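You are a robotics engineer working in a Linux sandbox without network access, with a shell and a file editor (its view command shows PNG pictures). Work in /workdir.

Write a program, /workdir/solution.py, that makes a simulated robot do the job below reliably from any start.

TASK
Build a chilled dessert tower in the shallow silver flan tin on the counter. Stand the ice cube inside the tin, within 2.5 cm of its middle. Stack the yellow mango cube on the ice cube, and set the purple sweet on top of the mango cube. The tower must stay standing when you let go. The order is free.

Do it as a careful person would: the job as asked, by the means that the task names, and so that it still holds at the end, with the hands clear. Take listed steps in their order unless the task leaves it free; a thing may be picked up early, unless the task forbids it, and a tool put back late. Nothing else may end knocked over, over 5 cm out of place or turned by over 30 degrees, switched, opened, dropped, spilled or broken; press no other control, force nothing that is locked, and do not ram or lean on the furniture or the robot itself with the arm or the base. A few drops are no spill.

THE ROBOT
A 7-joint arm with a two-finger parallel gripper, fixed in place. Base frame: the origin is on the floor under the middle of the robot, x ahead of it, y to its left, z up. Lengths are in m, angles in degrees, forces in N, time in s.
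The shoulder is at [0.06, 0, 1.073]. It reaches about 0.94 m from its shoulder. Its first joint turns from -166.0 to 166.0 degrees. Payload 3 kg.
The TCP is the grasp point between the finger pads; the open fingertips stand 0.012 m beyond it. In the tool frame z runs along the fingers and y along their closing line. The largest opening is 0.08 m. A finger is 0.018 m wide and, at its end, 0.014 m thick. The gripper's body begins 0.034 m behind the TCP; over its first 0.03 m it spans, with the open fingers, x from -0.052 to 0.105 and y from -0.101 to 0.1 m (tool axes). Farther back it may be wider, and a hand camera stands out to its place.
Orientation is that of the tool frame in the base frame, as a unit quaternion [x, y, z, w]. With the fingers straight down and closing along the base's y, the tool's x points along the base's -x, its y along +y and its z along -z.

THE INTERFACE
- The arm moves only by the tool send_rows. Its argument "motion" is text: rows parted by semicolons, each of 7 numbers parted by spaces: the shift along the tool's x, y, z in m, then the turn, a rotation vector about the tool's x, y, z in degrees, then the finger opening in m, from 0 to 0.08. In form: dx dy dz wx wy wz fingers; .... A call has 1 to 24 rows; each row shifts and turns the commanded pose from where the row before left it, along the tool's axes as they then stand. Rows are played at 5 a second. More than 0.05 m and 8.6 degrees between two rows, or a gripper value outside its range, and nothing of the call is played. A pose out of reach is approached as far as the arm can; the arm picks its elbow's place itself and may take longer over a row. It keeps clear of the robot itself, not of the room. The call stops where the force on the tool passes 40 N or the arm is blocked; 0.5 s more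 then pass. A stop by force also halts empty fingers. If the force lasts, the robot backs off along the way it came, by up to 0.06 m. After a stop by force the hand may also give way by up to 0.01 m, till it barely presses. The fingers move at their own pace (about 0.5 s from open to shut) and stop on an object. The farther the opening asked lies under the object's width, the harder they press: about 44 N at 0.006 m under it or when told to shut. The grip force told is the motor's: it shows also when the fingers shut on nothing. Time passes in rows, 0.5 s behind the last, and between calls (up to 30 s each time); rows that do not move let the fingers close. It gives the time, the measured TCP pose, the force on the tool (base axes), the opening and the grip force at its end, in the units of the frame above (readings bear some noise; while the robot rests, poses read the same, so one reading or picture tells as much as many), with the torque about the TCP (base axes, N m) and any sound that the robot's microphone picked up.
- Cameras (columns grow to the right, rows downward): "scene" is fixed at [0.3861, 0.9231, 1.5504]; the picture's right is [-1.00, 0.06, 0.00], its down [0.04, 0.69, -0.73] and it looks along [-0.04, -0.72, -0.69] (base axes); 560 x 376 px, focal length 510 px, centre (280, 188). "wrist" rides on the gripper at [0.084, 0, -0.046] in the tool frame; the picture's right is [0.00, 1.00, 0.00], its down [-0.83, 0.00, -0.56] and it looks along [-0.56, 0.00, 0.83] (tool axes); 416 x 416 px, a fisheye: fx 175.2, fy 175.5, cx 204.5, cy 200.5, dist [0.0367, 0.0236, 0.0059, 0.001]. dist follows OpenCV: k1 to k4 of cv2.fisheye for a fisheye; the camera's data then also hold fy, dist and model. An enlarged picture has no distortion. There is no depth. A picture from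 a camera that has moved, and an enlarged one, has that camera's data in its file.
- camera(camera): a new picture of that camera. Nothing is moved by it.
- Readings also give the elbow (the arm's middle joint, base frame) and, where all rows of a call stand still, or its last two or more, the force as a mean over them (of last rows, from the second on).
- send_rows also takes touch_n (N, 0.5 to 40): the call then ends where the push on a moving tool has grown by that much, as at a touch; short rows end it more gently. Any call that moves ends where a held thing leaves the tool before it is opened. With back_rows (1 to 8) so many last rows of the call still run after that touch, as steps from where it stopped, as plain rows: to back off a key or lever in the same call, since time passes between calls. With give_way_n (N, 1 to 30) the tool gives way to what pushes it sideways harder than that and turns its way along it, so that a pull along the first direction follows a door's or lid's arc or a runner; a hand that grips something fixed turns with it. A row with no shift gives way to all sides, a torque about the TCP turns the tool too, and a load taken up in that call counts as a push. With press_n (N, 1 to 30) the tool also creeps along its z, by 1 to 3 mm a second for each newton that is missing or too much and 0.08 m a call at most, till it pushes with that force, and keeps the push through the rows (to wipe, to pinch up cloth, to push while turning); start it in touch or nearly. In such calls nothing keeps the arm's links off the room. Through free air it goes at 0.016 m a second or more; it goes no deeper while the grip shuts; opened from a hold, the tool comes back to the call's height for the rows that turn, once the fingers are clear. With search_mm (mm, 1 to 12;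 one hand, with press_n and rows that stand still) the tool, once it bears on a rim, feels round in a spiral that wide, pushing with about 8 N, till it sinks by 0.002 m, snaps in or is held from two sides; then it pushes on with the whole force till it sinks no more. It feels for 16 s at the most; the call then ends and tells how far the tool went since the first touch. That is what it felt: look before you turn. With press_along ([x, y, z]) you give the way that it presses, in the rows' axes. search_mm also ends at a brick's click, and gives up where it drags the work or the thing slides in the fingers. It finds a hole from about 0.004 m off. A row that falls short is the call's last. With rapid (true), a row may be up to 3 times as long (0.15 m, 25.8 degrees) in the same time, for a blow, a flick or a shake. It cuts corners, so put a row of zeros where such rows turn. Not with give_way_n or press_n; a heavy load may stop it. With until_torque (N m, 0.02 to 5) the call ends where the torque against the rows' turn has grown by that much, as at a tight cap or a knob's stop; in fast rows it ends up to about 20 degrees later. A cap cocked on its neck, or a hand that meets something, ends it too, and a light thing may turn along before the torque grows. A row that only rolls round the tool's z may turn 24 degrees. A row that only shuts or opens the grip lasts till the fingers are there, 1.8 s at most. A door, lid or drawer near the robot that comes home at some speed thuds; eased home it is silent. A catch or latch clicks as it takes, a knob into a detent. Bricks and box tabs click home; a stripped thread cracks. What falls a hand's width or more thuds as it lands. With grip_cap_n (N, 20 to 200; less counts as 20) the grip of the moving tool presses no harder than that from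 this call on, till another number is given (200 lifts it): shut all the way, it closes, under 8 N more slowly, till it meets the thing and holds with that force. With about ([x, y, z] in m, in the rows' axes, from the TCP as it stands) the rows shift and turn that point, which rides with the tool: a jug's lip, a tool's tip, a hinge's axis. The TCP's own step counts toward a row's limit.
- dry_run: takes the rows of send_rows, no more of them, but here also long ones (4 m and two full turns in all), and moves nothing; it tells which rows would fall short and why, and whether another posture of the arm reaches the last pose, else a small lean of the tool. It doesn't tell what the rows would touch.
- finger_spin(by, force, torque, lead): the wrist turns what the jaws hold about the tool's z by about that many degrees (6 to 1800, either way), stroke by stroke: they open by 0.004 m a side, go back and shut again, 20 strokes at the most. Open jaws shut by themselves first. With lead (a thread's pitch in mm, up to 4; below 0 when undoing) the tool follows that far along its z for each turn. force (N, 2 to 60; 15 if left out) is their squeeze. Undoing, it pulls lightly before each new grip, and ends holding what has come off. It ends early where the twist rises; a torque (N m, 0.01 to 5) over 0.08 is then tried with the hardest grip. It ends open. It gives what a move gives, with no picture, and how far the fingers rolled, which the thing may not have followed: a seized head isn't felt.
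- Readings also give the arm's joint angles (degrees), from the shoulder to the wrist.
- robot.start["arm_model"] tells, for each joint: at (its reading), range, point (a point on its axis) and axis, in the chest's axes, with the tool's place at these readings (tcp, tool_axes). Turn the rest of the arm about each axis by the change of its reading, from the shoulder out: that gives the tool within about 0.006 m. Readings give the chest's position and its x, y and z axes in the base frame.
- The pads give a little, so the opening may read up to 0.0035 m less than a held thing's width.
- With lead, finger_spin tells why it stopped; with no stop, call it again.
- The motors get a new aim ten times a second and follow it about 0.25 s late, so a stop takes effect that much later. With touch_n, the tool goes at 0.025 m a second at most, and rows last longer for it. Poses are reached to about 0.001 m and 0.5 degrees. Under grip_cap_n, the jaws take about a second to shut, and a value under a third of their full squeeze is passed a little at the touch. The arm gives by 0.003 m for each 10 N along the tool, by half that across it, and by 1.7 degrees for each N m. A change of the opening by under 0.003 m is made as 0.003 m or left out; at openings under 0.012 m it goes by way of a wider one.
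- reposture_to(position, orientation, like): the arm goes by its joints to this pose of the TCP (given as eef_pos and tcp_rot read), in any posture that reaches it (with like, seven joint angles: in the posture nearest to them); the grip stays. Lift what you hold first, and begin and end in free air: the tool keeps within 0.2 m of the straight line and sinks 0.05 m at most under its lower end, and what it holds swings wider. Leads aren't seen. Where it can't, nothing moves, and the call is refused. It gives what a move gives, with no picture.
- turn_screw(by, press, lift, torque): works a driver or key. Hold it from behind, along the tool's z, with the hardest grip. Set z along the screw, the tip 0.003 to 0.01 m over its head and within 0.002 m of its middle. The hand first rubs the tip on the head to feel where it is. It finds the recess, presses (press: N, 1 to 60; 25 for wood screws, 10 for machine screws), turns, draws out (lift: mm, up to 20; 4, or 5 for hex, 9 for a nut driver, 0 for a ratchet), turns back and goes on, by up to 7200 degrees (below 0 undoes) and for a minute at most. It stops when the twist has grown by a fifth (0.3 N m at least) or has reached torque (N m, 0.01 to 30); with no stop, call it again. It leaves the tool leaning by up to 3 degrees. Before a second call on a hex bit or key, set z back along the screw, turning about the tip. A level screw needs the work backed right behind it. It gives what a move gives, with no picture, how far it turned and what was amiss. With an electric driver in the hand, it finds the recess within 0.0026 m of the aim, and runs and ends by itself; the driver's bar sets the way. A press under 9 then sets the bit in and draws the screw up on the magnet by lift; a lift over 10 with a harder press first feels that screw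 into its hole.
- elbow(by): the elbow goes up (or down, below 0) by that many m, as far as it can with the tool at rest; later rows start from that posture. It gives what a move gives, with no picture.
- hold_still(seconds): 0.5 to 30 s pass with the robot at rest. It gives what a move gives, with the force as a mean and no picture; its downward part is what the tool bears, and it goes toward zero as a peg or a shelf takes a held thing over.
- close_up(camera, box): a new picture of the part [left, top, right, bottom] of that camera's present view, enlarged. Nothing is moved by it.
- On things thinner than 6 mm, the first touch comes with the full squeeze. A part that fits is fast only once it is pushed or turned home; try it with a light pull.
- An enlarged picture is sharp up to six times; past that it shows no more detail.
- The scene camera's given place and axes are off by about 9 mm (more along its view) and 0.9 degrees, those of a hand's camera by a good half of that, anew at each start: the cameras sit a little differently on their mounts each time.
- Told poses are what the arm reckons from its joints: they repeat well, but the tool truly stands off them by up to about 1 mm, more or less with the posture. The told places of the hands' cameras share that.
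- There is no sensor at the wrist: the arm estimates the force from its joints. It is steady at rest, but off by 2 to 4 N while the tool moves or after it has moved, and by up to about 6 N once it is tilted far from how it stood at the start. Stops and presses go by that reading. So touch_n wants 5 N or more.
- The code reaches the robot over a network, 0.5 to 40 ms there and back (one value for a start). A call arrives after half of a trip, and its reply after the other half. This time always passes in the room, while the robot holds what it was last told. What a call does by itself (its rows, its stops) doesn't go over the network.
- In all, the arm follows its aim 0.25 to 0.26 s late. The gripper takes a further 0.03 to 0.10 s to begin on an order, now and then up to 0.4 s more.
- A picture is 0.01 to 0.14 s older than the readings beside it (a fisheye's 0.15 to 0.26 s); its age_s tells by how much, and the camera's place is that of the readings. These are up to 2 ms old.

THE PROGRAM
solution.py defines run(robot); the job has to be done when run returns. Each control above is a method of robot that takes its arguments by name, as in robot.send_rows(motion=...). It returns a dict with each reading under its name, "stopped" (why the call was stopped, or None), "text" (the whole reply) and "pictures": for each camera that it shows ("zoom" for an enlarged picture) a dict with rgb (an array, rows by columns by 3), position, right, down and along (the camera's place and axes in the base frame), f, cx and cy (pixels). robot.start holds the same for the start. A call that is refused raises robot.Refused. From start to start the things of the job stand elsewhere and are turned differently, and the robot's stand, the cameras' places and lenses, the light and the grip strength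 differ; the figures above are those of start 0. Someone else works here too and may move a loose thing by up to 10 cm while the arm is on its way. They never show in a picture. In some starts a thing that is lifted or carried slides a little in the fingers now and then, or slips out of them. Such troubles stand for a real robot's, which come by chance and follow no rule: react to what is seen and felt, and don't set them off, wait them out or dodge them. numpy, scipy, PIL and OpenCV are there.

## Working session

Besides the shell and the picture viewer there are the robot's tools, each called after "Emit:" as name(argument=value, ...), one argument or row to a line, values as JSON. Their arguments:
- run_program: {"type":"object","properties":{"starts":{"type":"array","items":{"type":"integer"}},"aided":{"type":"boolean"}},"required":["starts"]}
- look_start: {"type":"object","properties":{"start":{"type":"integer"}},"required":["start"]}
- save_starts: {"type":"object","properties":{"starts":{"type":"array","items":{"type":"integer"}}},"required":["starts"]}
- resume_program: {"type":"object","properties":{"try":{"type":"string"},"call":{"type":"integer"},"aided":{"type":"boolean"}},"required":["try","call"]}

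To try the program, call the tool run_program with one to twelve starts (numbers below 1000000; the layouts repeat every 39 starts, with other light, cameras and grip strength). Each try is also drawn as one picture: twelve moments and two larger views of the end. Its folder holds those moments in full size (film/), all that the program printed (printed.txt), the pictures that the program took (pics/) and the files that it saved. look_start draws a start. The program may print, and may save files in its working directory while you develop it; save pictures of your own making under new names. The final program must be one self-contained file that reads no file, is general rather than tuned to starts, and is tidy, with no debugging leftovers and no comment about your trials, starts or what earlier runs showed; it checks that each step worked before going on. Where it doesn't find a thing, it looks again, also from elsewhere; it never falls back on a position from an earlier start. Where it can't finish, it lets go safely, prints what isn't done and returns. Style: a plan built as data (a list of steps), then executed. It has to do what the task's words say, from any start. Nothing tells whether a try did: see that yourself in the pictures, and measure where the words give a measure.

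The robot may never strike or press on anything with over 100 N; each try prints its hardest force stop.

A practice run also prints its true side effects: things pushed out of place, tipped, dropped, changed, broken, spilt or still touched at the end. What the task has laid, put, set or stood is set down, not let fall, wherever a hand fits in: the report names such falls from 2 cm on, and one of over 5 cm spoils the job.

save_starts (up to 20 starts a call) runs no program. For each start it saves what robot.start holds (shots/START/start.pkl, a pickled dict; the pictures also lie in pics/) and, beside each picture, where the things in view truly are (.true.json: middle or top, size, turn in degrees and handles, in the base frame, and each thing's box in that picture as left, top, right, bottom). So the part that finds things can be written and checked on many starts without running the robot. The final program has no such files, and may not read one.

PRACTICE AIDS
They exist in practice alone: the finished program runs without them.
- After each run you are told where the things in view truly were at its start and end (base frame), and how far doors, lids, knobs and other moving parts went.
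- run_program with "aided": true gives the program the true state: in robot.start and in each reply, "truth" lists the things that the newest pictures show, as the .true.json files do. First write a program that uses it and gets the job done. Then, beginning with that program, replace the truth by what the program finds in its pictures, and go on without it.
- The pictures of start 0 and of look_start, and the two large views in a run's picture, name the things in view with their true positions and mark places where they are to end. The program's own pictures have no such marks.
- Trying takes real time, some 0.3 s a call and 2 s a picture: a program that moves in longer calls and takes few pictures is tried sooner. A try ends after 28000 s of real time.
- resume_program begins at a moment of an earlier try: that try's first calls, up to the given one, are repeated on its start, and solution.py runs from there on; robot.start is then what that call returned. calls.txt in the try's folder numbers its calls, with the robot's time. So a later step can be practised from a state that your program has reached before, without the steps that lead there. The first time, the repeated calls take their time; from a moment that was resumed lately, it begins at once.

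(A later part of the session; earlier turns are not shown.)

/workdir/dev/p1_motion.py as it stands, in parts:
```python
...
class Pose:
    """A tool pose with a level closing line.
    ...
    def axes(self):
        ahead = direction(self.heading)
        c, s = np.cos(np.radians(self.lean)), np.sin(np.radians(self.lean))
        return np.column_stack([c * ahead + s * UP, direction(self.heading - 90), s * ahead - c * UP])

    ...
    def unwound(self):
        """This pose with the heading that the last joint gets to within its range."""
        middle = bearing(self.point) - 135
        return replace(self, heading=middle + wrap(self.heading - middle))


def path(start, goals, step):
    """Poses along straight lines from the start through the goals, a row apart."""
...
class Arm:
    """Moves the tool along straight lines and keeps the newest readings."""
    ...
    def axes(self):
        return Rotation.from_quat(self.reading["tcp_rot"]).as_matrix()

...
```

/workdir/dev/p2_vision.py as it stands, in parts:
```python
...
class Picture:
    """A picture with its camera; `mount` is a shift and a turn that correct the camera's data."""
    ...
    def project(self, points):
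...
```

```bash
cd /workdir; python - <<'E'
import pickle,numpy as np,cv2,glob
for s in sorted(map(int,[d.split('/')[1] for d in glob.glob('shots/*')]),key=lambda s:(s%39,s)):
    if s>38 or s in (21,29,32,37,38):
        st=pickle.load(open(f'shots/{s}/start.pkl','rb')); print(s%39,s,st['eef_pos'],st['elbow'],st['joint angles'])
E
python - <<'E'
import cv2,numpy as np
a=cv2.imread('/workdir/runs/009_start38/film/11_46s.png'); print(a.shape)
E
```

```text
21 21 [-0.2041, 0.3565, 1.1227] [-0.023, -0.0858, 1.377] [75.0, -29.5, 44.6, 131.5, 21.4, 71.6, 108.7]
21 99 [-0.0736, 0.4597, 1.2054] [0.0008, -0.0139, 1.394] [65.1, -18.8, 35.2, 114.9, 10.8, 80.9, 97.1]
21 138 [-0.1979, 0.36, 1.124] [-0.024, -0.086, 1.3772] [74.1, -29.7, 44.5, 131.4, 21.4, 71.9, 107.6]
21 177 [0.408, 0.2624, 1.1815] [0.0209, -0.023, 1.396] [34.7, -22.5, 1.9, 125.8, 0.7, 76.8, 36.3]
29 29 [-0.0057, 0.4947, 1.2184] [-0.0461, 0.0179, 1.3813] [29.7, -23.4, 56.2, 108.8, 19.4, 85.0, 81.7]
29 68 [0.4099, 0.2596, 1.2103] [0.0221, -0.023, 1.397] [34.5, -22.5, 1.8, 121.6, 0.7, 80.9, 36.0]
29 107 [0.3335, 0.4208, 1.1231] [0.074, 0.0231, 1.3981] [56.1, -9.9, 0.8, 122.0, 0.2, 67.9, 56.9]
32 32 [-0.0721, 0.4576, 1.2033] [-0.0, -0.0171, 1.394] [65.1, -19.4, 35.0, 115.7, 11.1, 80.5, 96.8]
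32 71 [-0.0118, 0.4851, 1.1943] [-0.066, 0.0091, 1.374] [29.2, -27.5, 56.8, 113.8, 22.9, 82.8, 79.7]
32 110 [0.3204, 0.4176, 1.1342] [0.0671, 0.0138, 1.3989] [56.9, -11.9, 1.1, 122.5, 0.2, 69.4, 57.9]
37 37 [-0.01, 0.3741, 1.1265] [-0.025, -0.105, 1.3709] [67.6, -36.4, 27.7, 141.0, 16.8, 73.0, 85.4]
37 76 [-0.0554, 0.4067, 1.2052] [0.0009, -0.07, 1.387] [73.3, -28.1, 25.9, 124.0, 12.0, 81.9, 94.7]
37 115 [-0.1386, 0.4906, 1.1668] [0.0059, 0.0329, 1.3929] [58.4, -9.6, 50.2, 111.2, 7.6, 75.2, 106.2]
37 154 [0.2688, 0.2839, 1.2058] [-0.013, -0.102, 1.374] [54.2, -37.3, -0.4, 133.8, -0.2, 83.7, 53.9]
37 193 [-0.0972, 0.4461, 1.1381] [0.018, -0.0168, 1.3961] [78.8, -17.4, 27.6, 125.2, 8.4, 70.6, 102.5]
38 38 [-0.1749, 0.3711, 1.2219] [-0.1629, -0.086, 1.2962] [37.2, -54.7, 53.3, 115.7, 41.9, 100.8, 84.6]
38 77 [0.1389, 0.444, 1.1629] [0.052, -0.0279, 1.398] [78.0, -19.7, 1.7, 126.0, 0.6, 73.7, 79.4]
38 116 [-0.1371, 0.465, 1.1903] [0.024, 0.012, 1.3971] [83.8, -11.7, 26.5, 112.7, 5.3, 77.8, 108.8]
38 155 [0.3086, 0.3449, 1.1735] [0.0241, -0.042, 1.3949] [52.3, -24.4, 1.6, 128.6, 0.7, 75.8, 53.5]
38 194 [-0.1205, 0.4698, 1.1896] [0.0108, 0.0071, 1.396] [70.9, -13.5, 36.1, 113.0, 8.0, 78.1, 104.5]
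38 233 [0.3167, 0.3097, 1.1423] [0.0159, -0.0631, 1.3898] [52.8, -28.2, -2.1, 136.3, -1.0, 71.8, 51.2]
(400, 640, 3)
```

```bash
cd /workdir; cp solution.py dev/sol_dbg.py; cat > solution.py <<'E'
import numpy as np
def run(robot):
    for like,pos in (([75,-20,0,123,0,80,75],[0.125,0.43,1.2]),([45,-20,0,123,0,80,45],[0.37,0.32,1.2]),(None,[0.37,0.32,1.2])):
        try:
            kw=dict(like=like) if like else {}
            r=robot.reposture_to(position=pos,orientation=[0,1,0,0],**kw); print(r['text']); break
        except robot.Refused as e: print('refused',e)
    for dz in (0.1,0.2,0.3,0.4,0.5):
        r=robot.dry_run(motion=f"0 0 {-dz} 0 0 0 0.08; -0.2 0.2 0 0 0 0 0.08; -0.1 0.1 {dz} 0 0 0 0.08"); print(dz,r['text'])
E
```

```text
(no output)
```

Emit:
run_program(
  starts=[38],
  aided=true,
)

```text
start 38: the program ran to its end; ended at 0 s after 8 calls; force stops 0; side effects: none; picture: runs/011_start38/film.png
truly, at the start (base frame, m): ice cube middle [0.128, 0.82, 0.913], turned -18.0 degrees; llanera top [0.128, 0.527, 0.904], turned 3.0 degrees; frozen mango chunk middle [0.142, 0.732, 0.91], turned 47.0 degrees; milk sweet middle [0.098, 0.777, 0.906], turned -7.0 degrees
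truly, at the end (base frame, m): ice cube middle [0.128, 0.82, 0.913], turned -18.0 degrees; llanera top [0.128, 0.527, 0.904], turned 3.0 degrees; frozen mango chunk middle [0.142, 0.732, 0.91], turned 47.0 degrees; milk sweet middle [0.098, 0.777, 0.906], turned -7.0 degrees
refused it found no way there; nothing moved
refused it found no way there; nothing moved
refused it found no way there; nothing moved
0.1 would fall short: row 1, 2, 3 (row 1: the arm would meet the robot's body; short by 0.075 m and 0.0 degrees; another posture of the arm reaches the last pose)
0.2 would fall short: row 1, 2, 3 (row 1: the arm would meet the robot's body; short by 0.175 m and 0.0 degrees; another posture of the arm reaches the last pose)
0.3 would fall short: row 1, 2, 3 (row 1: the arm would meet the robot's body; short by 0.275 m and 0.0 degrees; another posture of the arm reaches the last pose)
0.4 would fall short: row 1, 2, 3 (row 1: the arm would meet the robot's body; short by 0.375 m and 0.0 degrees; another posture of the arm reaches the last pose)
0.5 would fall short: row 1, 2, 3 (row 1: the arm would meet the robot's body; short by 0.475 m and 0.0 degrees; another posture of the arm reaches the last pose)
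```

```bash
cd /workdir; cat > solution.py <<'E'
import numpy as np,pickle
from scipy.spatial.transform import Rotation as R
def run(robot):
    out=[]
    for pos in ([0.15,0.55,1.4],[0.3,0.35,1.55],[0.0,0.6,1.5],[0.35,0.1,1.6]):
        look=np.array([-0.13,0.18,1.4])-pos; look/=np.linalg.norm(look)
        done=False
        for up in ([0,0,1],[0,0,-1],np.cross(look,[0,0,1]),-np.cross(look,[0,0,1])):
            y=np.cross(look,up); y/=np.linalg.norm(y); x=np.cross(y,look)
            A=np.column_stack([x,y,look])@R.from_euler('y',20,degrees=True).as_matrix()
            try:
                r=robot.reposture_to(position=list(pos),orientation=R.from_matrix(A).as_quat().tolist()); print(pos,r['joint angles'])
                robot.hold_still(seconds=.5)
                out.append(robot.camera(camera='wrist')['pictures']['wrist']); break
            except robot.Refused as e: print('refused',e)
    pickle.dump(out,open('mast.pkl','wb'))
E
```

```text
(no output)
```

Emit:
run_program(
  starts=[0],
  aided=true,
)

```text
start 0: the program ran to its end; ended at 9 s after 15 calls; force stops 0; side effects: none; picture: runs/012_start0/film.png
truly, at the start (base frame, m): ice cube middle [0.344, 0.419, 0.913], turned -112.0 degrees; llanera top [0.506, 0.498, 0.904], turned -137.0 degrees; frozen mango chunk middle [0.442, 0.332, 0.91], turned -26.0 degrees; milk sweet middle [0.589, 0.378, 0.906], turned -10.0 degrees
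truly, at the end (base frame, m): ice cube middle [0.344, 0.419, 0.913], turned -112.0 degrees; llanera top [0.506, 0.498, 0.904], turned -137.0 degrees; frozen mango chunk middle [0.442, 0.332, 0.91], turned -26.0 degrees; milk sweet middle [0.589, 0.378, 0.906], turned -10.0 degrees
refused it found no way there; nothing moved
refused it found no way there; nothing moved
refused it found no way there; nothing moved
refused it found no way there; nothing moved
refused it found no way there; nothing moved
refused it found no way there; nothing moved
refused it found no way there; nothing moved
refused it found no way there; nothing moved
refused it found no way there; nothing moved
refused it found no way there; nothing moved
refused it found no way there; nothing moved
refused it found no way there; nothing moved
[0.35, 0.1, 1.6] [39.4, 12.0, -45.7, 68.9, 157.9, 168.4, -209.9]
```

```bash
cd /workdir; python - <<'E'
import pickle,cv2,numpy as np
o=pickle.load(open('runs/012_start0/mast.pkl','rb'))
p=o[0]; print({k:v for k,v in p.items() if k!='rgb'})
cv2.imwrite('dev/a.png',cv2.resize(p['rgb'][:,:,::-1],None,fx=2,fy=2))
E
```

```text
{'position': array([0.3905, 0.0929, 1.684 ]), 'right': array([ 0.167 ,  0.986 , -0.0034]), 'down': array([ 0.5898, -0.1027, -0.8011]), 'along': array([-0.7901,  0.1318, -0.5986]), 'f': 175.2, 'cx': 204.5, 'cy': 200.5, 'fy': 175.5, 'dist': array([0.0367, 0.0236, 0.0059, 0.001 ]), 'model': 'fisheye', 'age_s': 0.226}
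```

View /workdir/dev/a.png

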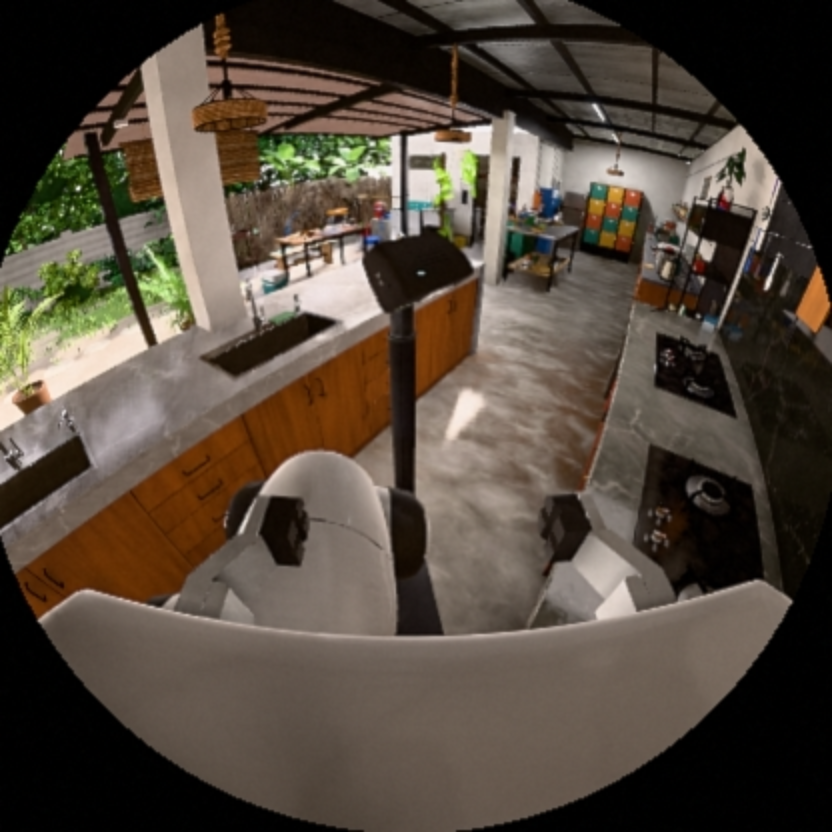

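```bash
cd /workdir; cat > dev/mast.py <<'E'
import pickle,cv2,numpy as np,sys
sys.path.insert(0,'dev')
exec(open('dev/p1_motion.py').read()); exec(open('dev/p2_vision.py').read())
mx,my=float(sys.argv[1]),float(sys.argv[2])
ims=[]
def dr(p):
    P=Picture(p); i=cv2.resize(p['rgb'][:,:,::-1],None,fx=1.2,fy=1.2); i=np.clip((i/255.)**.6*255,0,255).astype(np.uint8)
    for z in np.arange(0.74,1.6,0.05):
        for dx,dy in ((0,0),):
            q=np.array([mx+dx,my+dy,z])
            if (q-P.eye)@P.axes[:,2]>0: cv2.circle(i,tuple(int(v) for v in np.clip(P.project(q)*1.2,-1e4,1e4)),2,(0,0,255) if abs(z-1.44)>.01 else (0,255,0),-1)
    o=np.zeros((500,500,3),np.uint8); i=i[:500,:500] if mx else i; o[:i.shape[0],:i.shape[1]]=i; return o
for s in (38,21,37,138,115,116):
    st=pickle.load(open(f'shots/{s}/start.pkl','rb'))
    ims+=[dr(st['pictures']['wrist'])]
    if s in(38,21): ims+=[dr(st['pictures']['scene'])]
ims.append(dr(pickle.load(open('runs/012_start0/mast.pkl','rb'))[0]))
cv2.imwrite('dev/a.png',np.vstack([np.hstack(ims[r*3:r*3+3]) for r in range(3)]))
E
python dev/mast.py -0.1 0.17
```

```text
(no output)
```

View /workdir/dev/a.png

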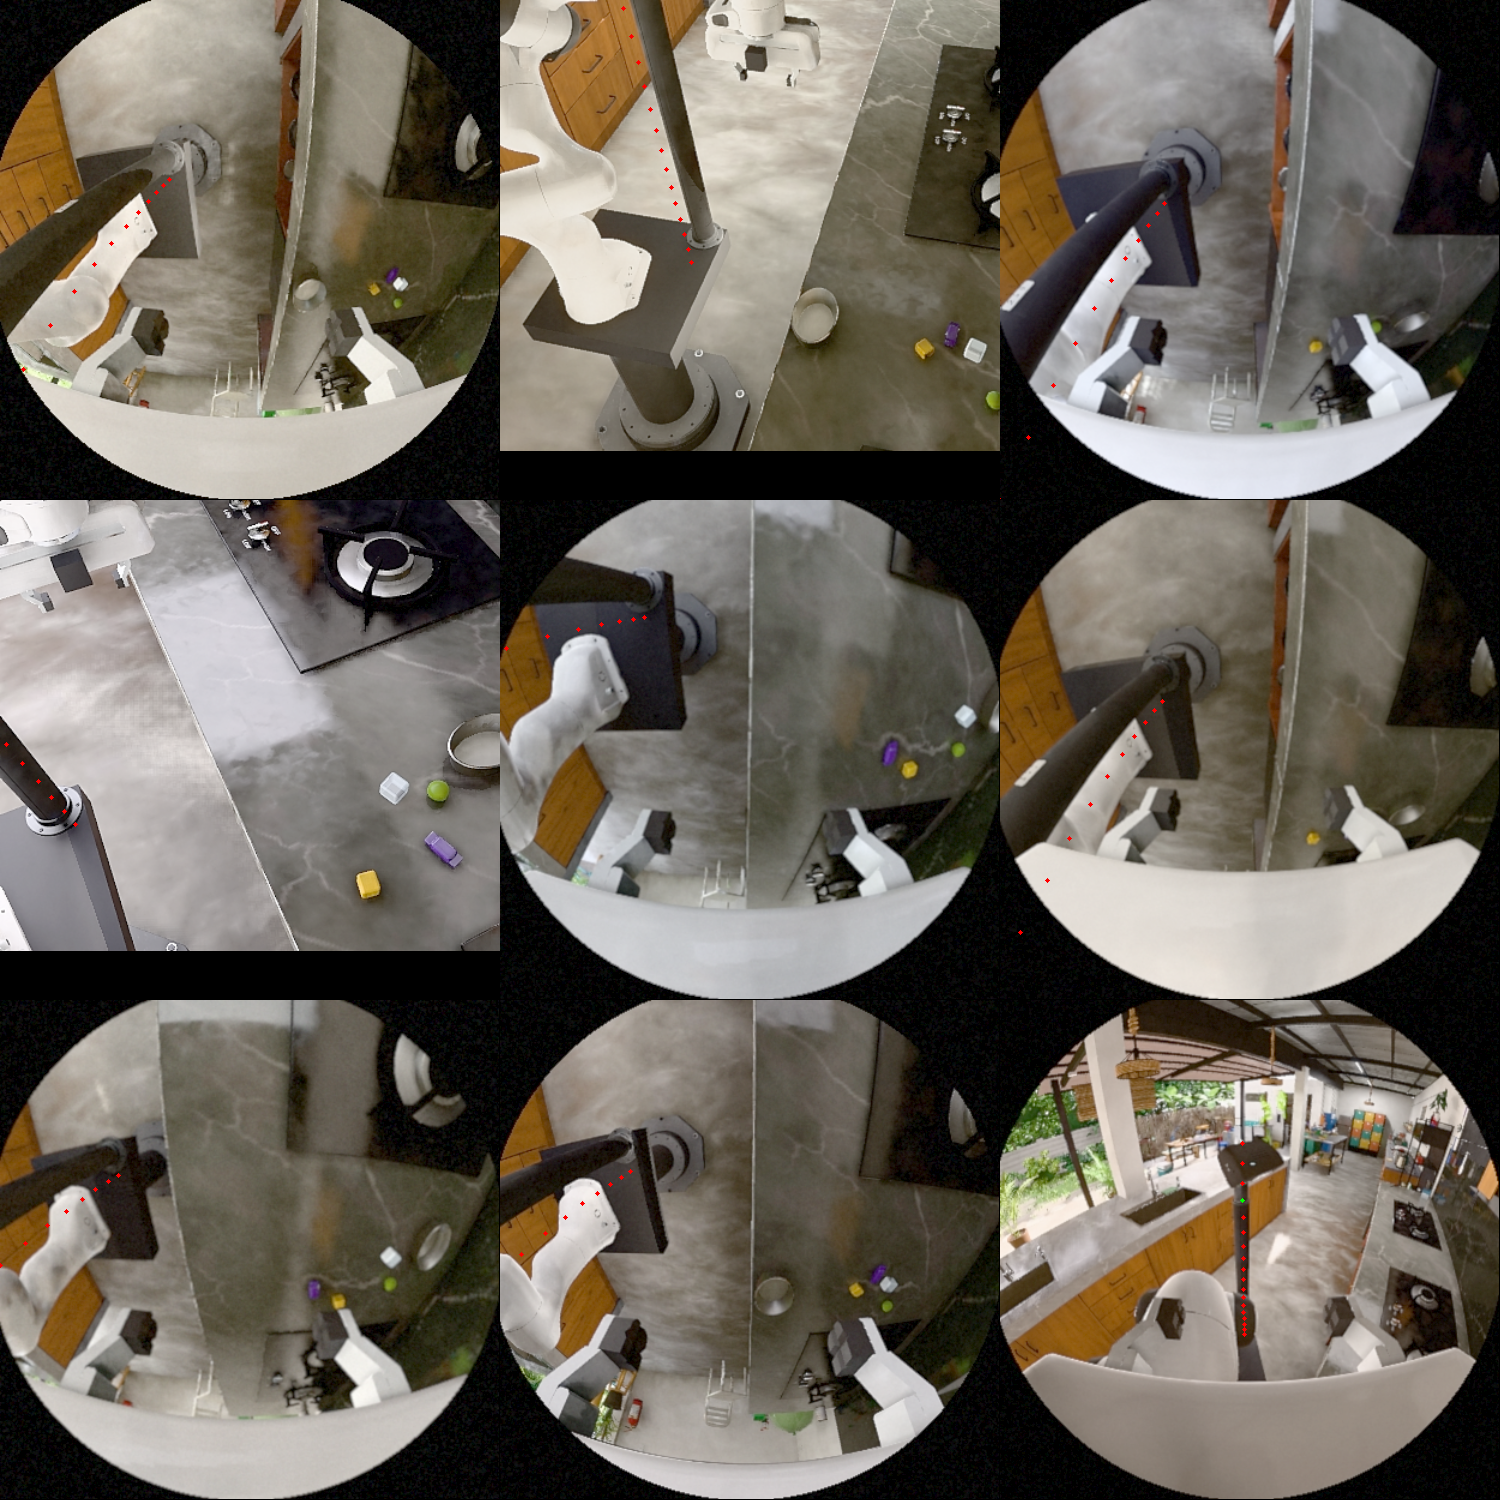

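Emit:
save_starts(
  starts=[272,311,350,389,428,467,506,545,584,623,216,255,294,333,372,411,450,489,528,567],
)

```text
shots/272: start.pkl, pics/000_scene.true.json, pics/000_wrist.true.json
shots/311: start.pkl, pics/000_scene.true.json, pics/000_wrist.true.json
shots/350: start.pkl, pics/000_scene.true.json, pics/000_wrist.true.json
shots/389: start.pkl, pics/000_scene.true.json, pics/000_wrist.true.json
shots/428: start.pkl, pics/000_scene.true.json, pics/000_wrist.true.json
shots/467: start.pkl, pics/000_scene.true.json, pics/000_wrist.true.json
shots/506: start.pkl, pics/000_scene.true.json, pics/000_wrist.true.json
shots/545: start.pkl, pics/000_scene.true.json, pics/000_wrist.true.json
shots/584: start.pkl, pics/000_scene.true.json, pics/000_wrist.true.json
shots/623: start.pkl, pics/000_scene.true.json, pics/000_wrist.true.json
shots/216: start.pkl, pics/000_scene.true.json, pics/000_wrist.true.json
shots/255: start.pkl, pics/000_scene.true.json, pics/000_wrist.true.json
shots/294: start.pkl, pics/000_scene.true.json, pics/000_wrist.true.json
shots/333: start.pkl, pics/000_scene.true.json, pics/000_wrist.true.json
shots/372: start.pkl, pics/000_scene.true.json, pics/000_wrist.true.json
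shots/411: start.pkl, pics/000_scene.true.json, pics/000_wrist.true.json
shots/450: start.pkl, pics/000_scene.true.json, pics/000_wrist.true.json
shots/489: start.pkl, pics/000_scene.true.json, pics/000_wrist.true.json
shots/528: start.pkl, pics/000_scene.true.json, pics/000_wrist.true.json
shots/567: start.pkl, pics/000_scene.true.json, pics/000_wrist.true.json
```

Emit:
save_starts(
  starts=[232,271,310,349,388,427,466,149,188,227,266,305,344,146,185,224,263,302,89,128],
)

```text
shots/232: start.pkl, pics/000_scene.true.json, pics/000_wrist.true.json
shots/271: start.pkl, pics/000_scene.true.json, pics/000_wrist.true.json
shots/310: start.pkl, pics/000_scene.true.json, pics/000_wrist.true.json
shots/349: start.pkl, pics/000_scene.true.json, pics/000_wrist.true.json
shots/388: start.pkl, pics/000_scene.true.json, pics/000_wrist.true.json
shots/427: start.pkl, pics/000_scene.true.json, pics/000_wrist.true.json
shots/466: start.pkl, pics/000_scene.true.json, pics/000_wrist.true.json
shots/149: start.pkl, pics/000_scene.true.json, pics/000_wrist.true.json
shots/188: start.pkl, pics/000_scene.true.json, pics/000_wrist.true.json
shots/227: start.pkl, pics/000_scene.true.json, pics/000_wrist.true.json
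shots/266: start.pkl, pics/000_scene.true.json, pics/000_wrist.true.json
shots/305: start.pkl, pics/000_scene.true.json, pics/000_wrist.true.json
shots/344: start.pkl, pics/000_scene.true.json, pics/000_wrist.true.json
shots/146: start.pkl, pics/000_scene.true.json, pics/000_wrist.true.json
shots/185: start.pkl, pics/000_scene.true.json, pics/000_wrist.true.json
shots/224: start.pkl, pics/000_scene.true.json, pics/000_wrist.true.json
shots/263: start.pkl, pics/000_scene.true.json, pics/000_wrist.true.json
shots/302: start.pkl, pics/000_scene.true.json, pics/000_wrist.true.json
shots/89: start.pkl, pics/000_scene.true.json, pics/000_wrist.true.json
shots/128: start.pkl, pics/000_scene.true.json, pics/000_wrist.true.json
```

Emit:
save_starts(
  starts=[167,206,245,284,93,132,171,210,249,288,100,139,178,217,256,295,662,701,740,779],
)

```text
shots/167: start.pkl, pics/000_scene.true.json, pics/000_wrist.true.json
shots/206: start.pkl, pics/000_scene.true.json, pics/000_wrist.true.json
shots/245: start.pkl, pics/000_scene.true.json, pics/000_wrist.true.json
shots/284: start.pkl, pics/000_scene.true.json, pics/000_wrist.true.json
shots/93: start.pkl, pics/000_scene.true.json, pics/000_wrist.true.json
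shots/132: start.pkl, pics/000_scene.true.json, pics/000_wrist.true.json
shots/171: start.pkl, pics/000_scene.true.json, pics/000_wrist.true.json
shots/210: start.pkl, pics/000_scene.true.json, pics/000_wrist.true.json
shots/249: start.pkl, pics/000_scene.true.json, pics/000_wrist.true.json
shots/288: start.pkl, pics/000_scene.true.json, pics/000_wrist.true.json
shots/100: start.pkl, pics/000_scene.true.json, pics/000_wrist.true.json
shots/139: start.pkl, pics/000_scene.true.json, pics/000_wrist.true.json
shots/178: start.pkl, pics/000_scene.true.json, pics/000_wrist.true.json
shots/217: start.pkl, pics/000_scene.true.json, pics/000_wrist.true.json
shots/256: start.pkl, pics/000_scene.true.json, pics/000_wrist.true.json
shots/295: start.pkl, pics/000_scene.true.json, pics/000_wrist.true.json
shots/662: start.pkl, pics/000_scene.true.json, pics/000_wrist.true.json
shots/701: start.pkl, pics/000_scene.true.json, pics/000_wrist.true.json
shots/740: start.pkl, pics/000_scene.true.json, pics/000_wrist.true.json
shots/779: start.pkl, pics/000_scene.true.json, pics/000_wrist.true.json
```

```bash
cd /workdir; python - <<'E'
import pickle,numpy as np,cv2,glob
L=[]
for s in map(int,[d.split('/')[1] for d in glob.glob('shots/*')]):
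    st=pickle.load(open(f'shots/{s}/start.pkl','rb')); p=st['eef_pos']
    L.append((round(np.degrees(np.arctan2(p[1],p[0]-.06))),s,s%39,p,np.round(st['elbow'],2).tolist(),st['joint angles']))
print(len(L))
for l in sorted(L,reverse=True)[:36]: print(*l)
print('odd'); 
for l in sorted(L,reverse=True)[36:]:
    if abs(l[5][2])>10: print(*l)
E
```

```text
115
132 271 37 [-0.3222, 0.4191, 1.1272] [-0.14, -0.02, 1.33] [31.5, -36.2, 83.9, 106.4, 36.7, 80.2, 106.8]
128 171 15 [-0.2112, 0.3519, 1.1133] [-0.02, -0.08, 1.38] [76.1, -28.9, 45.2, 132.3, 21.4, 70.3, 109.9]
127 427 37 [-0.2049, 0.3555, 1.2106] [-0.04, -0.09, 1.37] [68.7, -32.7, 44.7, 119.2, 22.4, 85.7, 106.7]
127 188 32 [-0.2056, 0.3553, 1.1205] [-0.02, -0.09, 1.38] [75.2, -29.4, 44.8, 131.6, 21.4, 71.4, 108.9]
127 21 21 [-0.2041, 0.3565, 1.1227] [-0.02, -0.09, 1.38] [75.0, -29.5, 44.6, 131.5, 21.4, 71.6, 108.7]
126 272 38 [-0.2033, 0.3565, 1.1923] [-0.04, -0.09, 1.37] [69.7, -32.6, 44.7, 122.0, 22.4, 82.9, 106.6]
126 138 21 [-0.1979, 0.36, 1.124] [-0.02, -0.09, 1.38] [74.1, -29.7, 44.5, 131.4, 21.4, 71.9, 107.6]
123 662 38 [-0.1812, 0.3686, 1.203] [-0.04, -0.09, 1.37] [67.3, -32.6, 43.5, 120.9, 21.9, 84.3, 103.7]
123 528 21 [-0.1787, 0.3716, 1.1937] [-0.07, -0.1, 1.36] [58.2, -37.7, 49.0, 121.7, 27.6, 85.6, 98.3]
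123 210 15 [-0.1808, 0.3684, 1.2221] [-0.16, -0.09, 1.3] [38.6, -53.9, 53.4, 115.6, 41.4, 100.3, 85.9]
122 302 29 [-0.1719, 0.3728, 1.2216] [-0.16, -0.08, 1.3] [37.0, -54.4, 53.3, 115.8, 41.7, 100.6, 84.3]
122 38 38 [-0.1749, 0.3711, 1.2219] [-0.16, -0.09, 1.3] [37.2, -54.7, 53.3, 115.7, 41.9, 100.8, 84.6]
120 146 29 [-0.1605, 0.3776, 1.2224] [-0.15, -0.08, 1.31] [37.9, -52.3, 52.8, 116.3, 39.8, 99.0, 84.2]
118 263 29 [-0.1279, 0.3594, 1.2215] [-0.09, -0.11, 1.34] [53.2, -44.6, 44.2, 122.4, 29.3, 92.6, 89.3]
117 311 38 [-0.1361, 0.3876, 1.2223] [-0.14, -0.08, 1.32] [39.5, -48.2, 51.6, 117.2, 35.9, 96.0, 84.0]
114 389 38 [-0.1445, 0.4644, 1.1276] [0.02, 0.02, 1.4] [84.4, -10.2, 27.6, 120.4, 5.1, 68.8, 109.8]
114 372 21 [-0.1615, 0.4948, 1.2021] [0.0, 0.04, 1.39] [49.8, -8.0, 60.4, 103.6, 7.0, 80.5, 108.8]
113 506 38 [-0.1384, 0.465, 1.1393] [0.02, 0.02, 1.4] [85.2, -10.8, 26.0, 119.4, 5.0, 70.5, 109.1]
113 116 38 [-0.1371, 0.465, 1.1903] [0.02, 0.01, 1.4] [83.8, -11.7, 26.5, 112.7, 5.3, 77.8, 108.8]
112 115 37 [-0.1386, 0.4906, 1.1668] [0.01, 0.03, 1.39] [58.4, -9.6, 50.2, 111.2, 7.6, 75.2, 106.2]
111 194 38 [-0.1205, 0.4698, 1.1896] [0.01, 0.01, 1.4] [70.9, -13.5, 36.1, 113.0, 8.0, 78.1, 104.5]
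109 740 38 [-0.1038, 0.4833, 1.2145] [-0.01, 0.01, 1.39] [51.6, -15.6, 50.1, 107.8, 12.0, 82.5, 99.0]
109 388 37 [-0.1102, 0.4896, 1.1249] [-0.01, 0.02, 1.39] [48.8, -13.4, 56.2, 118.5, 11.7, 69.4, 100.1]
109 193 37 [-0.0972, 0.4461, 1.1381] [0.02, -0.02, 1.4] [78.8, -17.4, 27.6, 125.2, 8.4, 70.6, 102.5]
106 99 21 [-0.0736, 0.4597, 1.2054] [0.0, -0.01, 1.39] [65.1, -18.8, 35.2, 114.9, 10.8, 80.9, 97.1]
106 76 37 [-0.0554, 0.4067, 1.2052] [0.0, -0.07, 1.39] [73.3, -28.1, 25.9, 124.0, 12.0, 81.9, 94.7]
106 32 32 [-0.0721, 0.4576, 1.2033] [-0.0, -0.02, 1.39] [65.1, -19.4, 35.0, 115.7, 11.1, 80.5, 96.8]
103 227 32 [-0.0318, 0.4123, 1.1252] [-0.02, -0.06, 1.38] [65.0, -29.0, 32.5, 134.9, 16.0, 70.9, 88.8]
103 132 15 [-0.0443, 0.4597, 1.2007] [-0.03, -0.02, 1.39] [51.8, -23.3, 42.5, 116.7, 15.7, 81.3, 89.4]
101 333 21 [-0.0231, 0.4467, 1.1692] [-0.04, -0.03, 1.38] [49.8, -27.2, 42.4, 123.7, 18.3, 77.9, 84.9]
101 288 15 [-0.0219, 0.4275, 1.1291] [-0.02, -0.05, 1.38] [60.5, -27.2, 35.1, 132.3, 16.2, 71.2, 87.1]
101 37 37 [-0.01, 0.3741, 1.1265] [-0.02, -0.1, 1.37] [67.6, -36.4, 27.7, 141.0, 16.8, 73.0, 85.4]
99 89 11 [-0.0163, 0.4678, 1.1761] [-0.03, -0.01, 1.39] [46.7, -23.4, 44.7, 119.7, 16.6, 78.0, 85.4]
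98 349 37 [-0.0124, 0.4911, 1.1513] [-0.02, 0.01, 1.39] [40.8, -19.4, 51.1, 119.1, 15.7, 73.9, 85.8]
98 128 11 [0.0104, 0.3755, 1.1663] [-0.03, -0.1, 1.37] [64.6, -37.1, 25.9, 135.9, 15.6, 78.8, 82.6]
98 71 32 [-0.0118, 0.4851, 1.1943] [-0.07, 0.01, 1.37] [29.2, -27.5, 56.8, 113.8, 22.9, 82.8, 79.7]
odd
98 29 29 [-0.0057, 0.4947, 1.2184] [-0.05, 0.02, 1.38] [29.7, -23.4, 56.2, 108.8, 19.4, 85.0, 81.7]
93 623 38 [0.0354, 0.4374, 1.182] [-0.0, -0.04, 1.39] [61.4, -25.2, 26.5, 125.1, 11.2, 77.9, 83.4]
91 350 38 [0.0521, 0.3704, 1.1772] [-0.01, -0.11, 1.37] [67.7, -36.5, 18.3, 135.7, 10.9, 79.7, 80.6]
89 185 29 [0.0651, 0.3983, 1.1705] [0.0, -0.08, 1.38] [68.4, -30.9, 17.0, 133.0, 8.9, 76.8, 81.1]
87 567 21 [0.0854, 0.4785, 1.2153] [0.03, 0.0, 1.4] [62.3, -16.0, 21.4, 113.5, 5.8, 81.6, 81.9]
84 428 38 [0.1121, 0.4827, 1.181] [0.05, 0.01, 1.4] [71.3, -14.1, 11.2, 117.6, 2.9, 76.2, 81.4]
62 305 32 [0.2261, 0.3092, 1.2035] [0.05, -0.14, 1.37] [78.2, -38.8, -12.0, 134.3, -7.5, 83.9, 69.6]
60 545 38 [0.2861, 0.3925, 1.1142] [0.08, -0.04, 1.4] [81.6, -19.4, -19.6, 131.6, -6.9, 66.8, 65.7]
58 701 38 [0.292, 0.3755, 1.1258] [0.06, -0.04, 1.4] [70.2, -21.0, -10.6, 132.3, -4.1, 68.4, 61.8]
```

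```bash
cd /workdir; (cat dev/p1_motion.py; cat <<'E'
def run(robot):
    arm=Arm(robot); h=arm.pose; print(h.point,h.heading,robot.start['joint angles'])
    def dry(tag,*goals):
        p=h; rows=[]
        for g in goals:
            g=g.unwound()
            for q in path(p,[g],0.15)[::1]:
                rows.append([*(p.axes.T@(q.point-p.point)),*Rotation.from_matrix(p.axes.T@q.axes).as_rotvec(degrees=True),0.08]); p=q
        r=robot.dry_run(motion=';'.join(' '.join('%.4f'%v for v in x) for x in rows[:24])); print(' ',tag,len(rows),r['text'][:150])
    P=lambda x,y,z,d=0:Pose(np.array([x,y,z]),h.heading+d)
    x,y,z=h.point
    dry('A',P(.1,.7,1.12))
    dry('B',P(x,y,1.1),P(.1,.7,1.12))
    dry('C',P(x,y,1.1),P(.1,.4,1.1),P(.1,.7,1.12))
    dry('D',P(x,y,1.0),P(.1,.4,1.0),P(.1,.7,1.12))
    dry('E',P(x,y,1.1),P(x,y,1.1,60),P(.1,.4,1.1,60),P(.1,.7,1.12))
    dry('F',P(.15,y,z),P(.1,.7,1.12))
    dry('G',P(x,.6,1.1),P(.1,.7,1.12))
E
) > solution.py
```

```text
(no output)
```

Emit:
run_program(
  starts=[38,21,271,146,311,263,528,427],
  aided=true,
)

```text
start 38: the program ran to its end; ended at 0 s after 7 calls; force stops 0; side effects: none; picture: runs/016_start38/film.png
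truly, at the start (base frame, m): ice cube middle [0.128, 0.82, 0.913], turned -18.0 degrees; llanera top [0.128, 0.527, 0.904], turned 3.0 degrees; frozen mango chunk middle [0.142, 0.732, 0.91], turned 47.0 degrees; milk sweet middle [0.098, 0.777, 0.906], turned -7.0 degrees
truly, at the end (base frame, m): ice cube middle [0.128, 0.82, 0.913], turned -18.0 degrees; llanera top [0.128, 0.527, 0.904], turned 3.0 degrees; frozen mango chunk middle [0.142, 0.732, 0.91], turned 47.0 degrees; milk sweet middle [0.098, 0.777, 0.906], turned -7.0 degrees
[-0.1749  0.3711  1.2219] -180.000114591559 [37.2, -54.7, 53.3, 115.7, 41.9, 100.8, 84.6]
  A 3 would fall short: row 2, 3 (row 2: the arm would meet the robot's body; short by 0.116 m and 0.0 degrees; another posture of the arm reaches the last 
  B 4 would fall short: row 3, 4 (row 3: the arm would meet the robot's body; short by 0.086 m and 0.0 degrees; another posture of the arm reaches the last 
  C 6 would fall short: row 2, 3, 4, 5, 6 (row 2: the arm would meet the robot's body; short by 0.035 m and 0.0 degrees; another posture of the arm reaches 
  D 7 would fall short: row 3, 4, 5, 6, 7 (row 3: the arm would meet the robot's body; short by 0.023 m and 0.0 degrees; another posture of the arm reaches 
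  E 21 would fall short: row 11, 12, 13, 14, 15, 16, 17, 18, 19, 20, 21 (row 11: the arm would meet the robot's body; short by 0.035 m and 0.0 degrees; anoth
  F 6 would fall short: row 1, 2, 3, 4, 5, 6 (row 1: the arm would meet the robot's body; short by 0.012 m and 0.0 degrees; another posture of the arm reach
  G 4 would fall short: row 2, 3, 4 (row 2: the arm would meet the robot's body; short by 0.054 m and 0.0 degrees; another posture of the arm reaches the la

start 21: the program ran to its end; ended at 0 s after 7 calls; force stops 0; side effects: none; picture: runs/016_start21/film.png
truly, at the start (base frame, m): ice cube middle [0.12, 0.635, 0.913], turned 23.0 degrees; llanera top [0.122, 0.783, 0.904], turned 88.0 degrees; frozen mango chunk middle [0.223, 0.541, 0.91], turned 169.0 degrees; milk sweet middle [0.224, 0.651, 0.906], turned 18.0 degrees; middle hob right knob middle [-0.452, 0.67, 0.917], turned to 0.0 degrees (shut 0.0, open 160.0)
truly, at the end (base frame, m): ice cube middle [0.12, 0.635, 0.913], turned 23.0 degrees; llanera top [0.122, 0.783, 0.904], turned 88.0 degrees; frozen mango chunk middle [0.223, 0.541, 0.91], turned 169.0 degrees; milk sweet middle [0.224, 0.651, 0.906], turned 18.0 degrees; middle hob right knob middle [-0.452, 0.67, 0.917], turned to 0.0 degrees (shut 0.0, open 160.0)
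truly, parts that move: middle hob right knob turns from 0 (shut) to 160 (open) degrees: 0 at the start, 0 to 0 on the way, 0 at the end
[-0.2041  0.3565  1.1227] -180.00000000000003 [75.0, -29.5, 44.6, 131.5, 21.4, 71.6, 108.7]
  A 4 would fall short: row 2, 3, 4 (row 2: the arm would meet the robot's body; short by 0.005 m and 0.0 degrees; another posture of the arm reaches the la
  B 5 would fall short: row 4, 5 (row 4: the arm would meet the robot's body; short by 0.117 m and 0.0 degrees; another posture of the arm reaches the last 
  C 7 would fall short: row 3, 4, 5, 6, 7 (row 3: the arm would meet the robot's body; short by 0.068 m and 0.0 degrees; another posture of the arm reaches 
  D 7 would fall short: row 3, 4, 5, 6, 7 (row 3: the arm would meet the robot's body; short by 0.057 m and 0.0 degrees; another posture of the arm reaches 
  E 22 would fall short: row 12, 13, 14, 15, 16, 17, 18, 19, 20, 21, 22 (row 12: the arm would meet the robot's body; short by 0.068 m and 0.0 degrees; anoth
  F 6 would fall short: row 2, 3, 4, 5, 6 (row 2: the arm would meet the robot's body; short by 0.089 m and 0.0 degrees; another posture of the arm reaches 
  G 5 would fall short: row 2, 3, 4, 5 (row 2: the arm would meet the robot's body; short by 0.04 m and 0.0 degrees; another posture of the arm reaches the

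start 271: the program ran to its end; ended at 0 s after 7 calls; force stops 0; side effects: none; picture: runs/016_start271/film.png
truly, at the start (base frame, m): ice cube middle [0.019, 0.806, 0.913], turned 148.0 degrees; llanera top [-0.017, 0.899, 0.904], turned 5.0 degrees; frozen mango chunk middle [0.152, 0.719, 0.91], turned -164.0 degrees; milk sweet middle [0.111, 0.648, 0.906], turned 12.0 degrees; middle hob right knob middle [-0.501, 0.62, 0.917], turned to 0.0 degrees (shut 0.0, open 160.0); middle hob left knob middle [-0.598, 0.62, 0.917], turned to 0.0 degrees (shut 0.0, open 160.0)
truly, at the end (base frame, m): ice cube middle [0.019, 0.806, 0.913], turned 148.0 degrees; llanera top [-0.017, 0.899, 0.904], turned 5.0 degrees; frozen mango chunk middle [0.152, 0.719, 0.91], turned -164.0 degrees; milk sweet middle [0.111, 0.648, 0.906], turned 12.0 degrees; middle hob right knob middle [-0.501, 0.62, 0.917], turned to 0.0 degrees (shut 0.0, open 160.0); middle hob left knob middle [-0.598, 0.62, 0.917], turned to 0.0 degrees (shut 0.0, open 160.0)
truly, parts that move: middle hob right knob turns from 0 (shut) to 160 (open) degrees: 0 at the start, 0 to 0 on the way, 0 at the end; middle hob left knob turns from 0 (shut) to 160 (open) degrees: 0 at the start, 0 to 0 on the way, 0 at the end
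[-0.3222  0.4191  1.1272] -180.0 [31.5, -36.2, 83.9, 106.4, 36.7, 80.2, 106.8]
  A 4 would fall short: row 2, 3, 4 (row 2: the arm would meet the robot's body; short by 0.026 m and 0.0 degrees; another posture of the arm reaches the la
  B 5 would fall short: row 3, 4, 5 (row 3: the arm would meet the robot's body; short by 0.024 m and 0.0 degrees; another posture of the arm reaches the la
  C 7 would fall short: row 3, 4, 5, 6, 7 (row 3: the arm would meet the robot's body; short by 0.012 m and 0.0 degrees; another posture of the arm reaches 
  D 7 would fall short: row 3, 4, 5, 6, 7 (row 3: the arm would meet the robot's body; short by 0.031 m and 0.0 degrees; another posture of the arm reaches 
  E 22 would fall short: row 12, 13, 14, 15, 16, 17, 18, 19, 20, 21, 22 (row 12: the arm would meet the robot's body; short by 0.012 m and 0.0 degrees; anoth
  F 6 would fall short: row 3, 4, 5, 6 (row 3: the arm would meet the robot's body; short by 0.058 m and 0.0 degrees; another posture of the arm reaches the
  G 5 would fall short: row 2, 3, 4, 5 (row 2: the arm would meet the robot's body; short by 0.057 m and 0.0 degrees; another posture of the arm reaches the

start 146: the program ran to its end; ended at 0 s after 7 calls; force stops 0; side effects: none; picture: runs/016_start146/film.png
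truly, at the start (base frame, m): ice cube middle [0.023, 0.566, 0.913], turned -66.0 degrees; llanera top [0.132, 0.602, 0.904], turned 170.0 degrees; frozen mango chunk middle [0.303, 0.733, 0.91], turned -169.0 degrees; milk sweet middle [0.248, 0.648, 0.906], turned -176.0 degrees
truly, at the end (base frame, m): ice cube middle [0.023, 0.566, 0.913], turned -66.0 degrees; llanera top [0.132, 0.602, 0.904], turned 170.0 degrees; frozen mango chunk middle [0.303, 0.733, 0.91], turned -169.0 degrees; milk sweet middle [0.248, 0.648, 0.906], turned -176.0 degrees
[-0.1605  0.3776  1.2224] -179.88552307038668 [37.9, -52.3, 52.8, 116.3, 39.8, 99.0, 84.2]
  A 3 would fall short: row 2, 3 (row 2: the arm would meet the robot's body; short by 0.119 m and 0.0 degrees; another posture of the arm reaches the last 
  B 4 would fall short: row 3, 4 (row 3: the arm would meet the robot's body; short by 0.091 m and 0.0 degrees; another posture of the arm reaches the last 
  C 6 would fall short: row 2, 3, 4, 5, 6 (row 2: the arm would meet the robot's body; short by 0.033 m and 0.0 degrees; another posture of the arm reaches 
  D 7 would fall short: row 3, 4, 5, 6, 7 (row 3: the arm would meet the robot's body; short by 0.033 m and 0.0 degrees; another posture of the arm reaches 
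  E 21 would fall short: row 11, 12, 13, 14, 15, 16, 17, 18, 19, 20, 21 (row 11: the arm would meet the robot's body; short by 0.044 m and 0.0 degrees; anoth
  F 6 would fall short: row 1, 2, 3, 4, 5, 6 (row 1: the arm would meet the robot's body; short by 0.023 m and 0.0 degrees; another posture of the arm reach
  G 4 would fall short: row 2, 3, 4 (row 2: the arm would meet the robot's body; short by 0.06 m and 0.0 degrees; another posture of the arm reaches the las

start 311: the program ran to its end; ended at 0 s after 7 calls; force stops 0; side effects: none; picture: runs/016_start311/film.png
truly, at the start (base frame, m): ice cube middle [0.128, 0.82, 0.913], turned -18.0 degrees; llanera top [0.128, 0.527, 0.904], turned 3.0 degrees; frozen mango chunk middle [0.142, 0.732, 0.91], turned 47.0 degrees; milk sweet middle [0.098, 0.777, 0.906], turned -7.0 degrees; flan mould middle [0.128, 0.527, 0.918], turned 3.0 degrees
truly, at the end (base frame, m): ice cube middle [0.128, 0.82, 0.913], turned -18.0 degrees; llanera top [0.128, 0.527, 0.904], turned 3.0 degrees; frozen mango chunk middle [0.142, 0.732, 0.91], turned 47.0 degrees; milk sweet middle [0.098, 0.777, 0.906], turned -7.0 degrees; flan mould middle [0.128, 0.527, 0.918], turned 3.0 degrees
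[-0.1361  0.3876  1.2223] -179.999885408441 [39.5, -48.2, 51.6, 117.2, 35.9, 96.0, 84.0]
  A 3 would fall short: row 2, 3 (row 2: the arm would meet the robot's body; short by 0.128 m and 0.0 degrees; another posture of the arm reaches the last 
  B 4 would fall short: row 3, 4 (row 3: the arm would meet the robot's body; short by 0.097 m and 0.0 degrees; another posture of the arm reaches the last 
  C 6 would fall short: row 2, 3, 4, 5, 6 (row 2: the arm would meet the robot's body; short by 0.049 m and 0.0 degrees; another posture of the arm reaches 
  D 7 would fall short: row 3, 4, 5, 6, 7 (row 3: the arm would meet the robot's body; short by 0.039 m and 0.0 degrees; another posture of the arm reaches 
  E 21 would fall short: row 11, 12, 13, 14, 15, 16, 17, 18, 19, 20, 21 (row 11: the arm would meet the robot's body; short by 0.058 m and 0.0 degrees; anoth
  F 5 would fall short: row 1, 2, 3, 4, 5 (row 1: the arm would meet the robot's body; short by 0.058 m and 0.0 degrees; another posture of the arm reaches 
  G 4 would fall short: row 2, 3, 4 (row 2: the arm would meet the robot's body; short by 0.061 m and 0.0 degrees; another posture of the arm reaches the la

start 263: the program ran to its end; ended at 0 s after 7 calls; force stops 0; side effects: none; picture: runs/016_start263/film.png
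truly, at the start (base frame, m): ice cube middle [0.023, 0.566, 0.913], turned -66.0 degrees; llanera top [0.132, 0.602, 0.904], turned 170.0 degrees; frozen mango chunk middle [0.303, 0.733, 0.91], turned -169.0 degrees; milk sweet middle [0.248, 0.648, 0.906], turned -176.0 degrees
truly, at the end (base frame, m): ice cube middle [0.023, 0.566, 0.913], turned -66.0 degrees; llanera top [0.132, 0.602, 0.904], turned 170.0 degrees; frozen mango chunk middle [0.303, 0.733, 0.91], turned -169.0 degrees; milk sweet middle [0.248, 0.648, 0.906], turned -176.0 degrees
[-0.1279  0.3594  1.2215] -179.99999999999997 [53.2, -44.6, 44.2, 122.4, 29.3, 92.6, 89.3]
  A 3 would fall short: row 2, 3 (row 2: the arm would meet the robot's body; short by 0.125 m and 0.0 degrees; another posture of the arm reaches the last 
  B 4 would fall short: row 3, 4 (row 3: the arm would meet the robot's body; short by 0.09 m and 0.0 degrees; another posture of the arm reaches the last p
  C 6 would fall short: row 2, 3, 4, 5, 6 (row 2: the arm would meet the robot's body; short by 0.047 m and 0.0 degrees; another posture of the arm reaches 
  D 7 would fall short: row 3, 4, 5, 6, 7 (row 3: the arm would meet the robot's body; short by 0.036 m and 0.0 degrees; another posture of the arm reaches 
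  E 21 would fall short: row 11, 12, 13, 14, 15, 16, 17, 18, 19, 20, 21 (row 11: the arm would meet the robot's body; short by 0.048 m and 0.0 degrees; anoth
  F 5 would fall short: row 1, 2, 3, 4, 5 (row 1: the arm would meet the robot's body; short by 0.081 m and 0.0 degrees; another posture of the arm reaches 
  G 4 would fall short: row 2, 3, 4 (row 2: the arm would meet the robot's body; short by 0.062 m and 0.0 degrees; another posture of the arm reaches the la

start 528: the program ran to its end; ended at 0 s after 7 calls; force stops 0; side effects: none; picture: runs/016_start528/film.png
truly, at the start (base frame, m): ice cube middle [0.12, 0.635, 0.913], turned 23.0 degrees; llanera top [0.122, 0.783, 0.904], turned 88.0 degrees; frozen mango chunk middle [0.223, 0.541, 0.91], turned 169.0 degrees; milk sweet middle [0.224, 0.651, 0.906], turned 18.0 degrees
truly, at the end (base frame, m): ice cube middle [0.12, 0.635, 0.913], turned 23.0 degrees; llanera top [0.122, 0.783, 0.904], turned 88.0 degrees; frozen mango chunk middle [0.223, 0.541, 0.91], turned 169.0 degrees; milk sweet middle [0.224, 0.651, 0.906], turned 18.0 degrees
[-0.1787  0.3716  1.1937] -180.00011459155903 [58.2, -37.7, 49.0, 121.7, 27.6, 85.6, 98.3]
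  A 3 would fall short: row 2, 3 (row 2: the arm would meet the robot's body; short by 0.103 m and 0.0 degrees; another posture of the arm reaches the last 
  B 4 would fall short: row 3, 4 (row 3: the arm would meet the robot's body; short by 0.087 m and 0.0 degrees; another posture of the arm reaches the last 
  C 6 would fall short: row 2, 3, 4, 5, 6 (row 2: the arm would meet the robot's body; short by 0.023 m and 0.0 degrees; another posture of the arm reaches 
  D 7 would fall short: row 3, 4, 5, 6, 7 (row 3: the arm would meet the robot's body; short by 0.02 m and 0.0 degrees; another posture of the arm reaches t
  E 21 would fall short: row 11, 12, 13, 14, 15, 16, 17, 18, 19, 20, 21 (row 11: the arm would meet the robot's body; short by 0.035 m and 0.0 degrees; anoth
  F 6 would fall short: row 2, 3, 4, 5, 6 (row 2: the arm would meet the robot's body; short by 0.11 m and 0.0 degrees; another posture of the arm reaches t
  G 4 would fall short: row 2, 3, 4 (row 2: the arm would meet the robot's body; short by 0.051 m and 0.0 degrees; another posture of the arm reaches the la

start 427: the program ran to its end; ended at 0 s after 7 calls; force stops 0; side effects: none; picture: runs/016_start427/film.png
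truly, at the start (base frame, m): ice cube middle [0.019, 0.806, 0.913], turned 148.0 degrees; llanera top [-0.017, 0.899, 0.904], turned 5.0 degrees; frozen mango chunk middle [0.152, 0.719, 0.91], turned -164.0 degrees; milk sweet middle [0.111, 0.648, 0.906], turned 12.0 degrees
truly, at the end (base frame, m): ice cube middle [0.019, 0.806, 0.913], turned 148.0 degrees; llanera top [-0.017, 0.899, 0.904], turned 5.0 degrees; frozen mango chunk middle [0.152, 0.719, 0.91], turned -164.0 degrees; milk sweet middle [0.111, 0.648, 0.906], turned 12.0 degrees
[-0.2049  0.3555  1.2106] -180.0 [68.7, -32.7, 44.7, 119.2, 22.4, 85.7, 106.7]
  A 4 would fall short: row 2, 3, 4 (row 2: the arm would meet the robot's body; short by 0.02 m and 0.0 degrees; another posture of the arm reaches the las
  B 5 would fall short: row 4, 5 (row 4: the arm would meet the robot's body; short by 0.116 m and 0.0 degrees; another posture of the arm reaches the last 
  C 7 would fall short: row 3, 4, 5, 6, 7 (row 3: the arm would meet the robot's body; short by 0.067 m and 0.0 degrees; another posture of the arm reaches 
  D 8 would fall short: row 4, 5, 6, 7, 8 (row 4: the arm would meet the robot's body; short by 0.056 m and 0.0 degrees; another posture of the arm reaches 
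  E 22 would fall short: row 12, 13, 14, 15, 16, 17, 18, 19, 20, 21, 22 (row 12: the arm would meet the robot's body; short by 0.067 m and 0.0 degrees; anoth
  F 6 would fall short: row 2, 3, 4, 5, 6 (row 2: the arm would meet the robot's body; short by 0.099 m and 0.0 degrees; another posture of the arm reaches 
  G 5 would fall short: row 2, 3, 4, 5 (row 2: the arm would meet the robot's body; short by 0.056 m and 0.0 degrees; another posture of the arm reaches the
```

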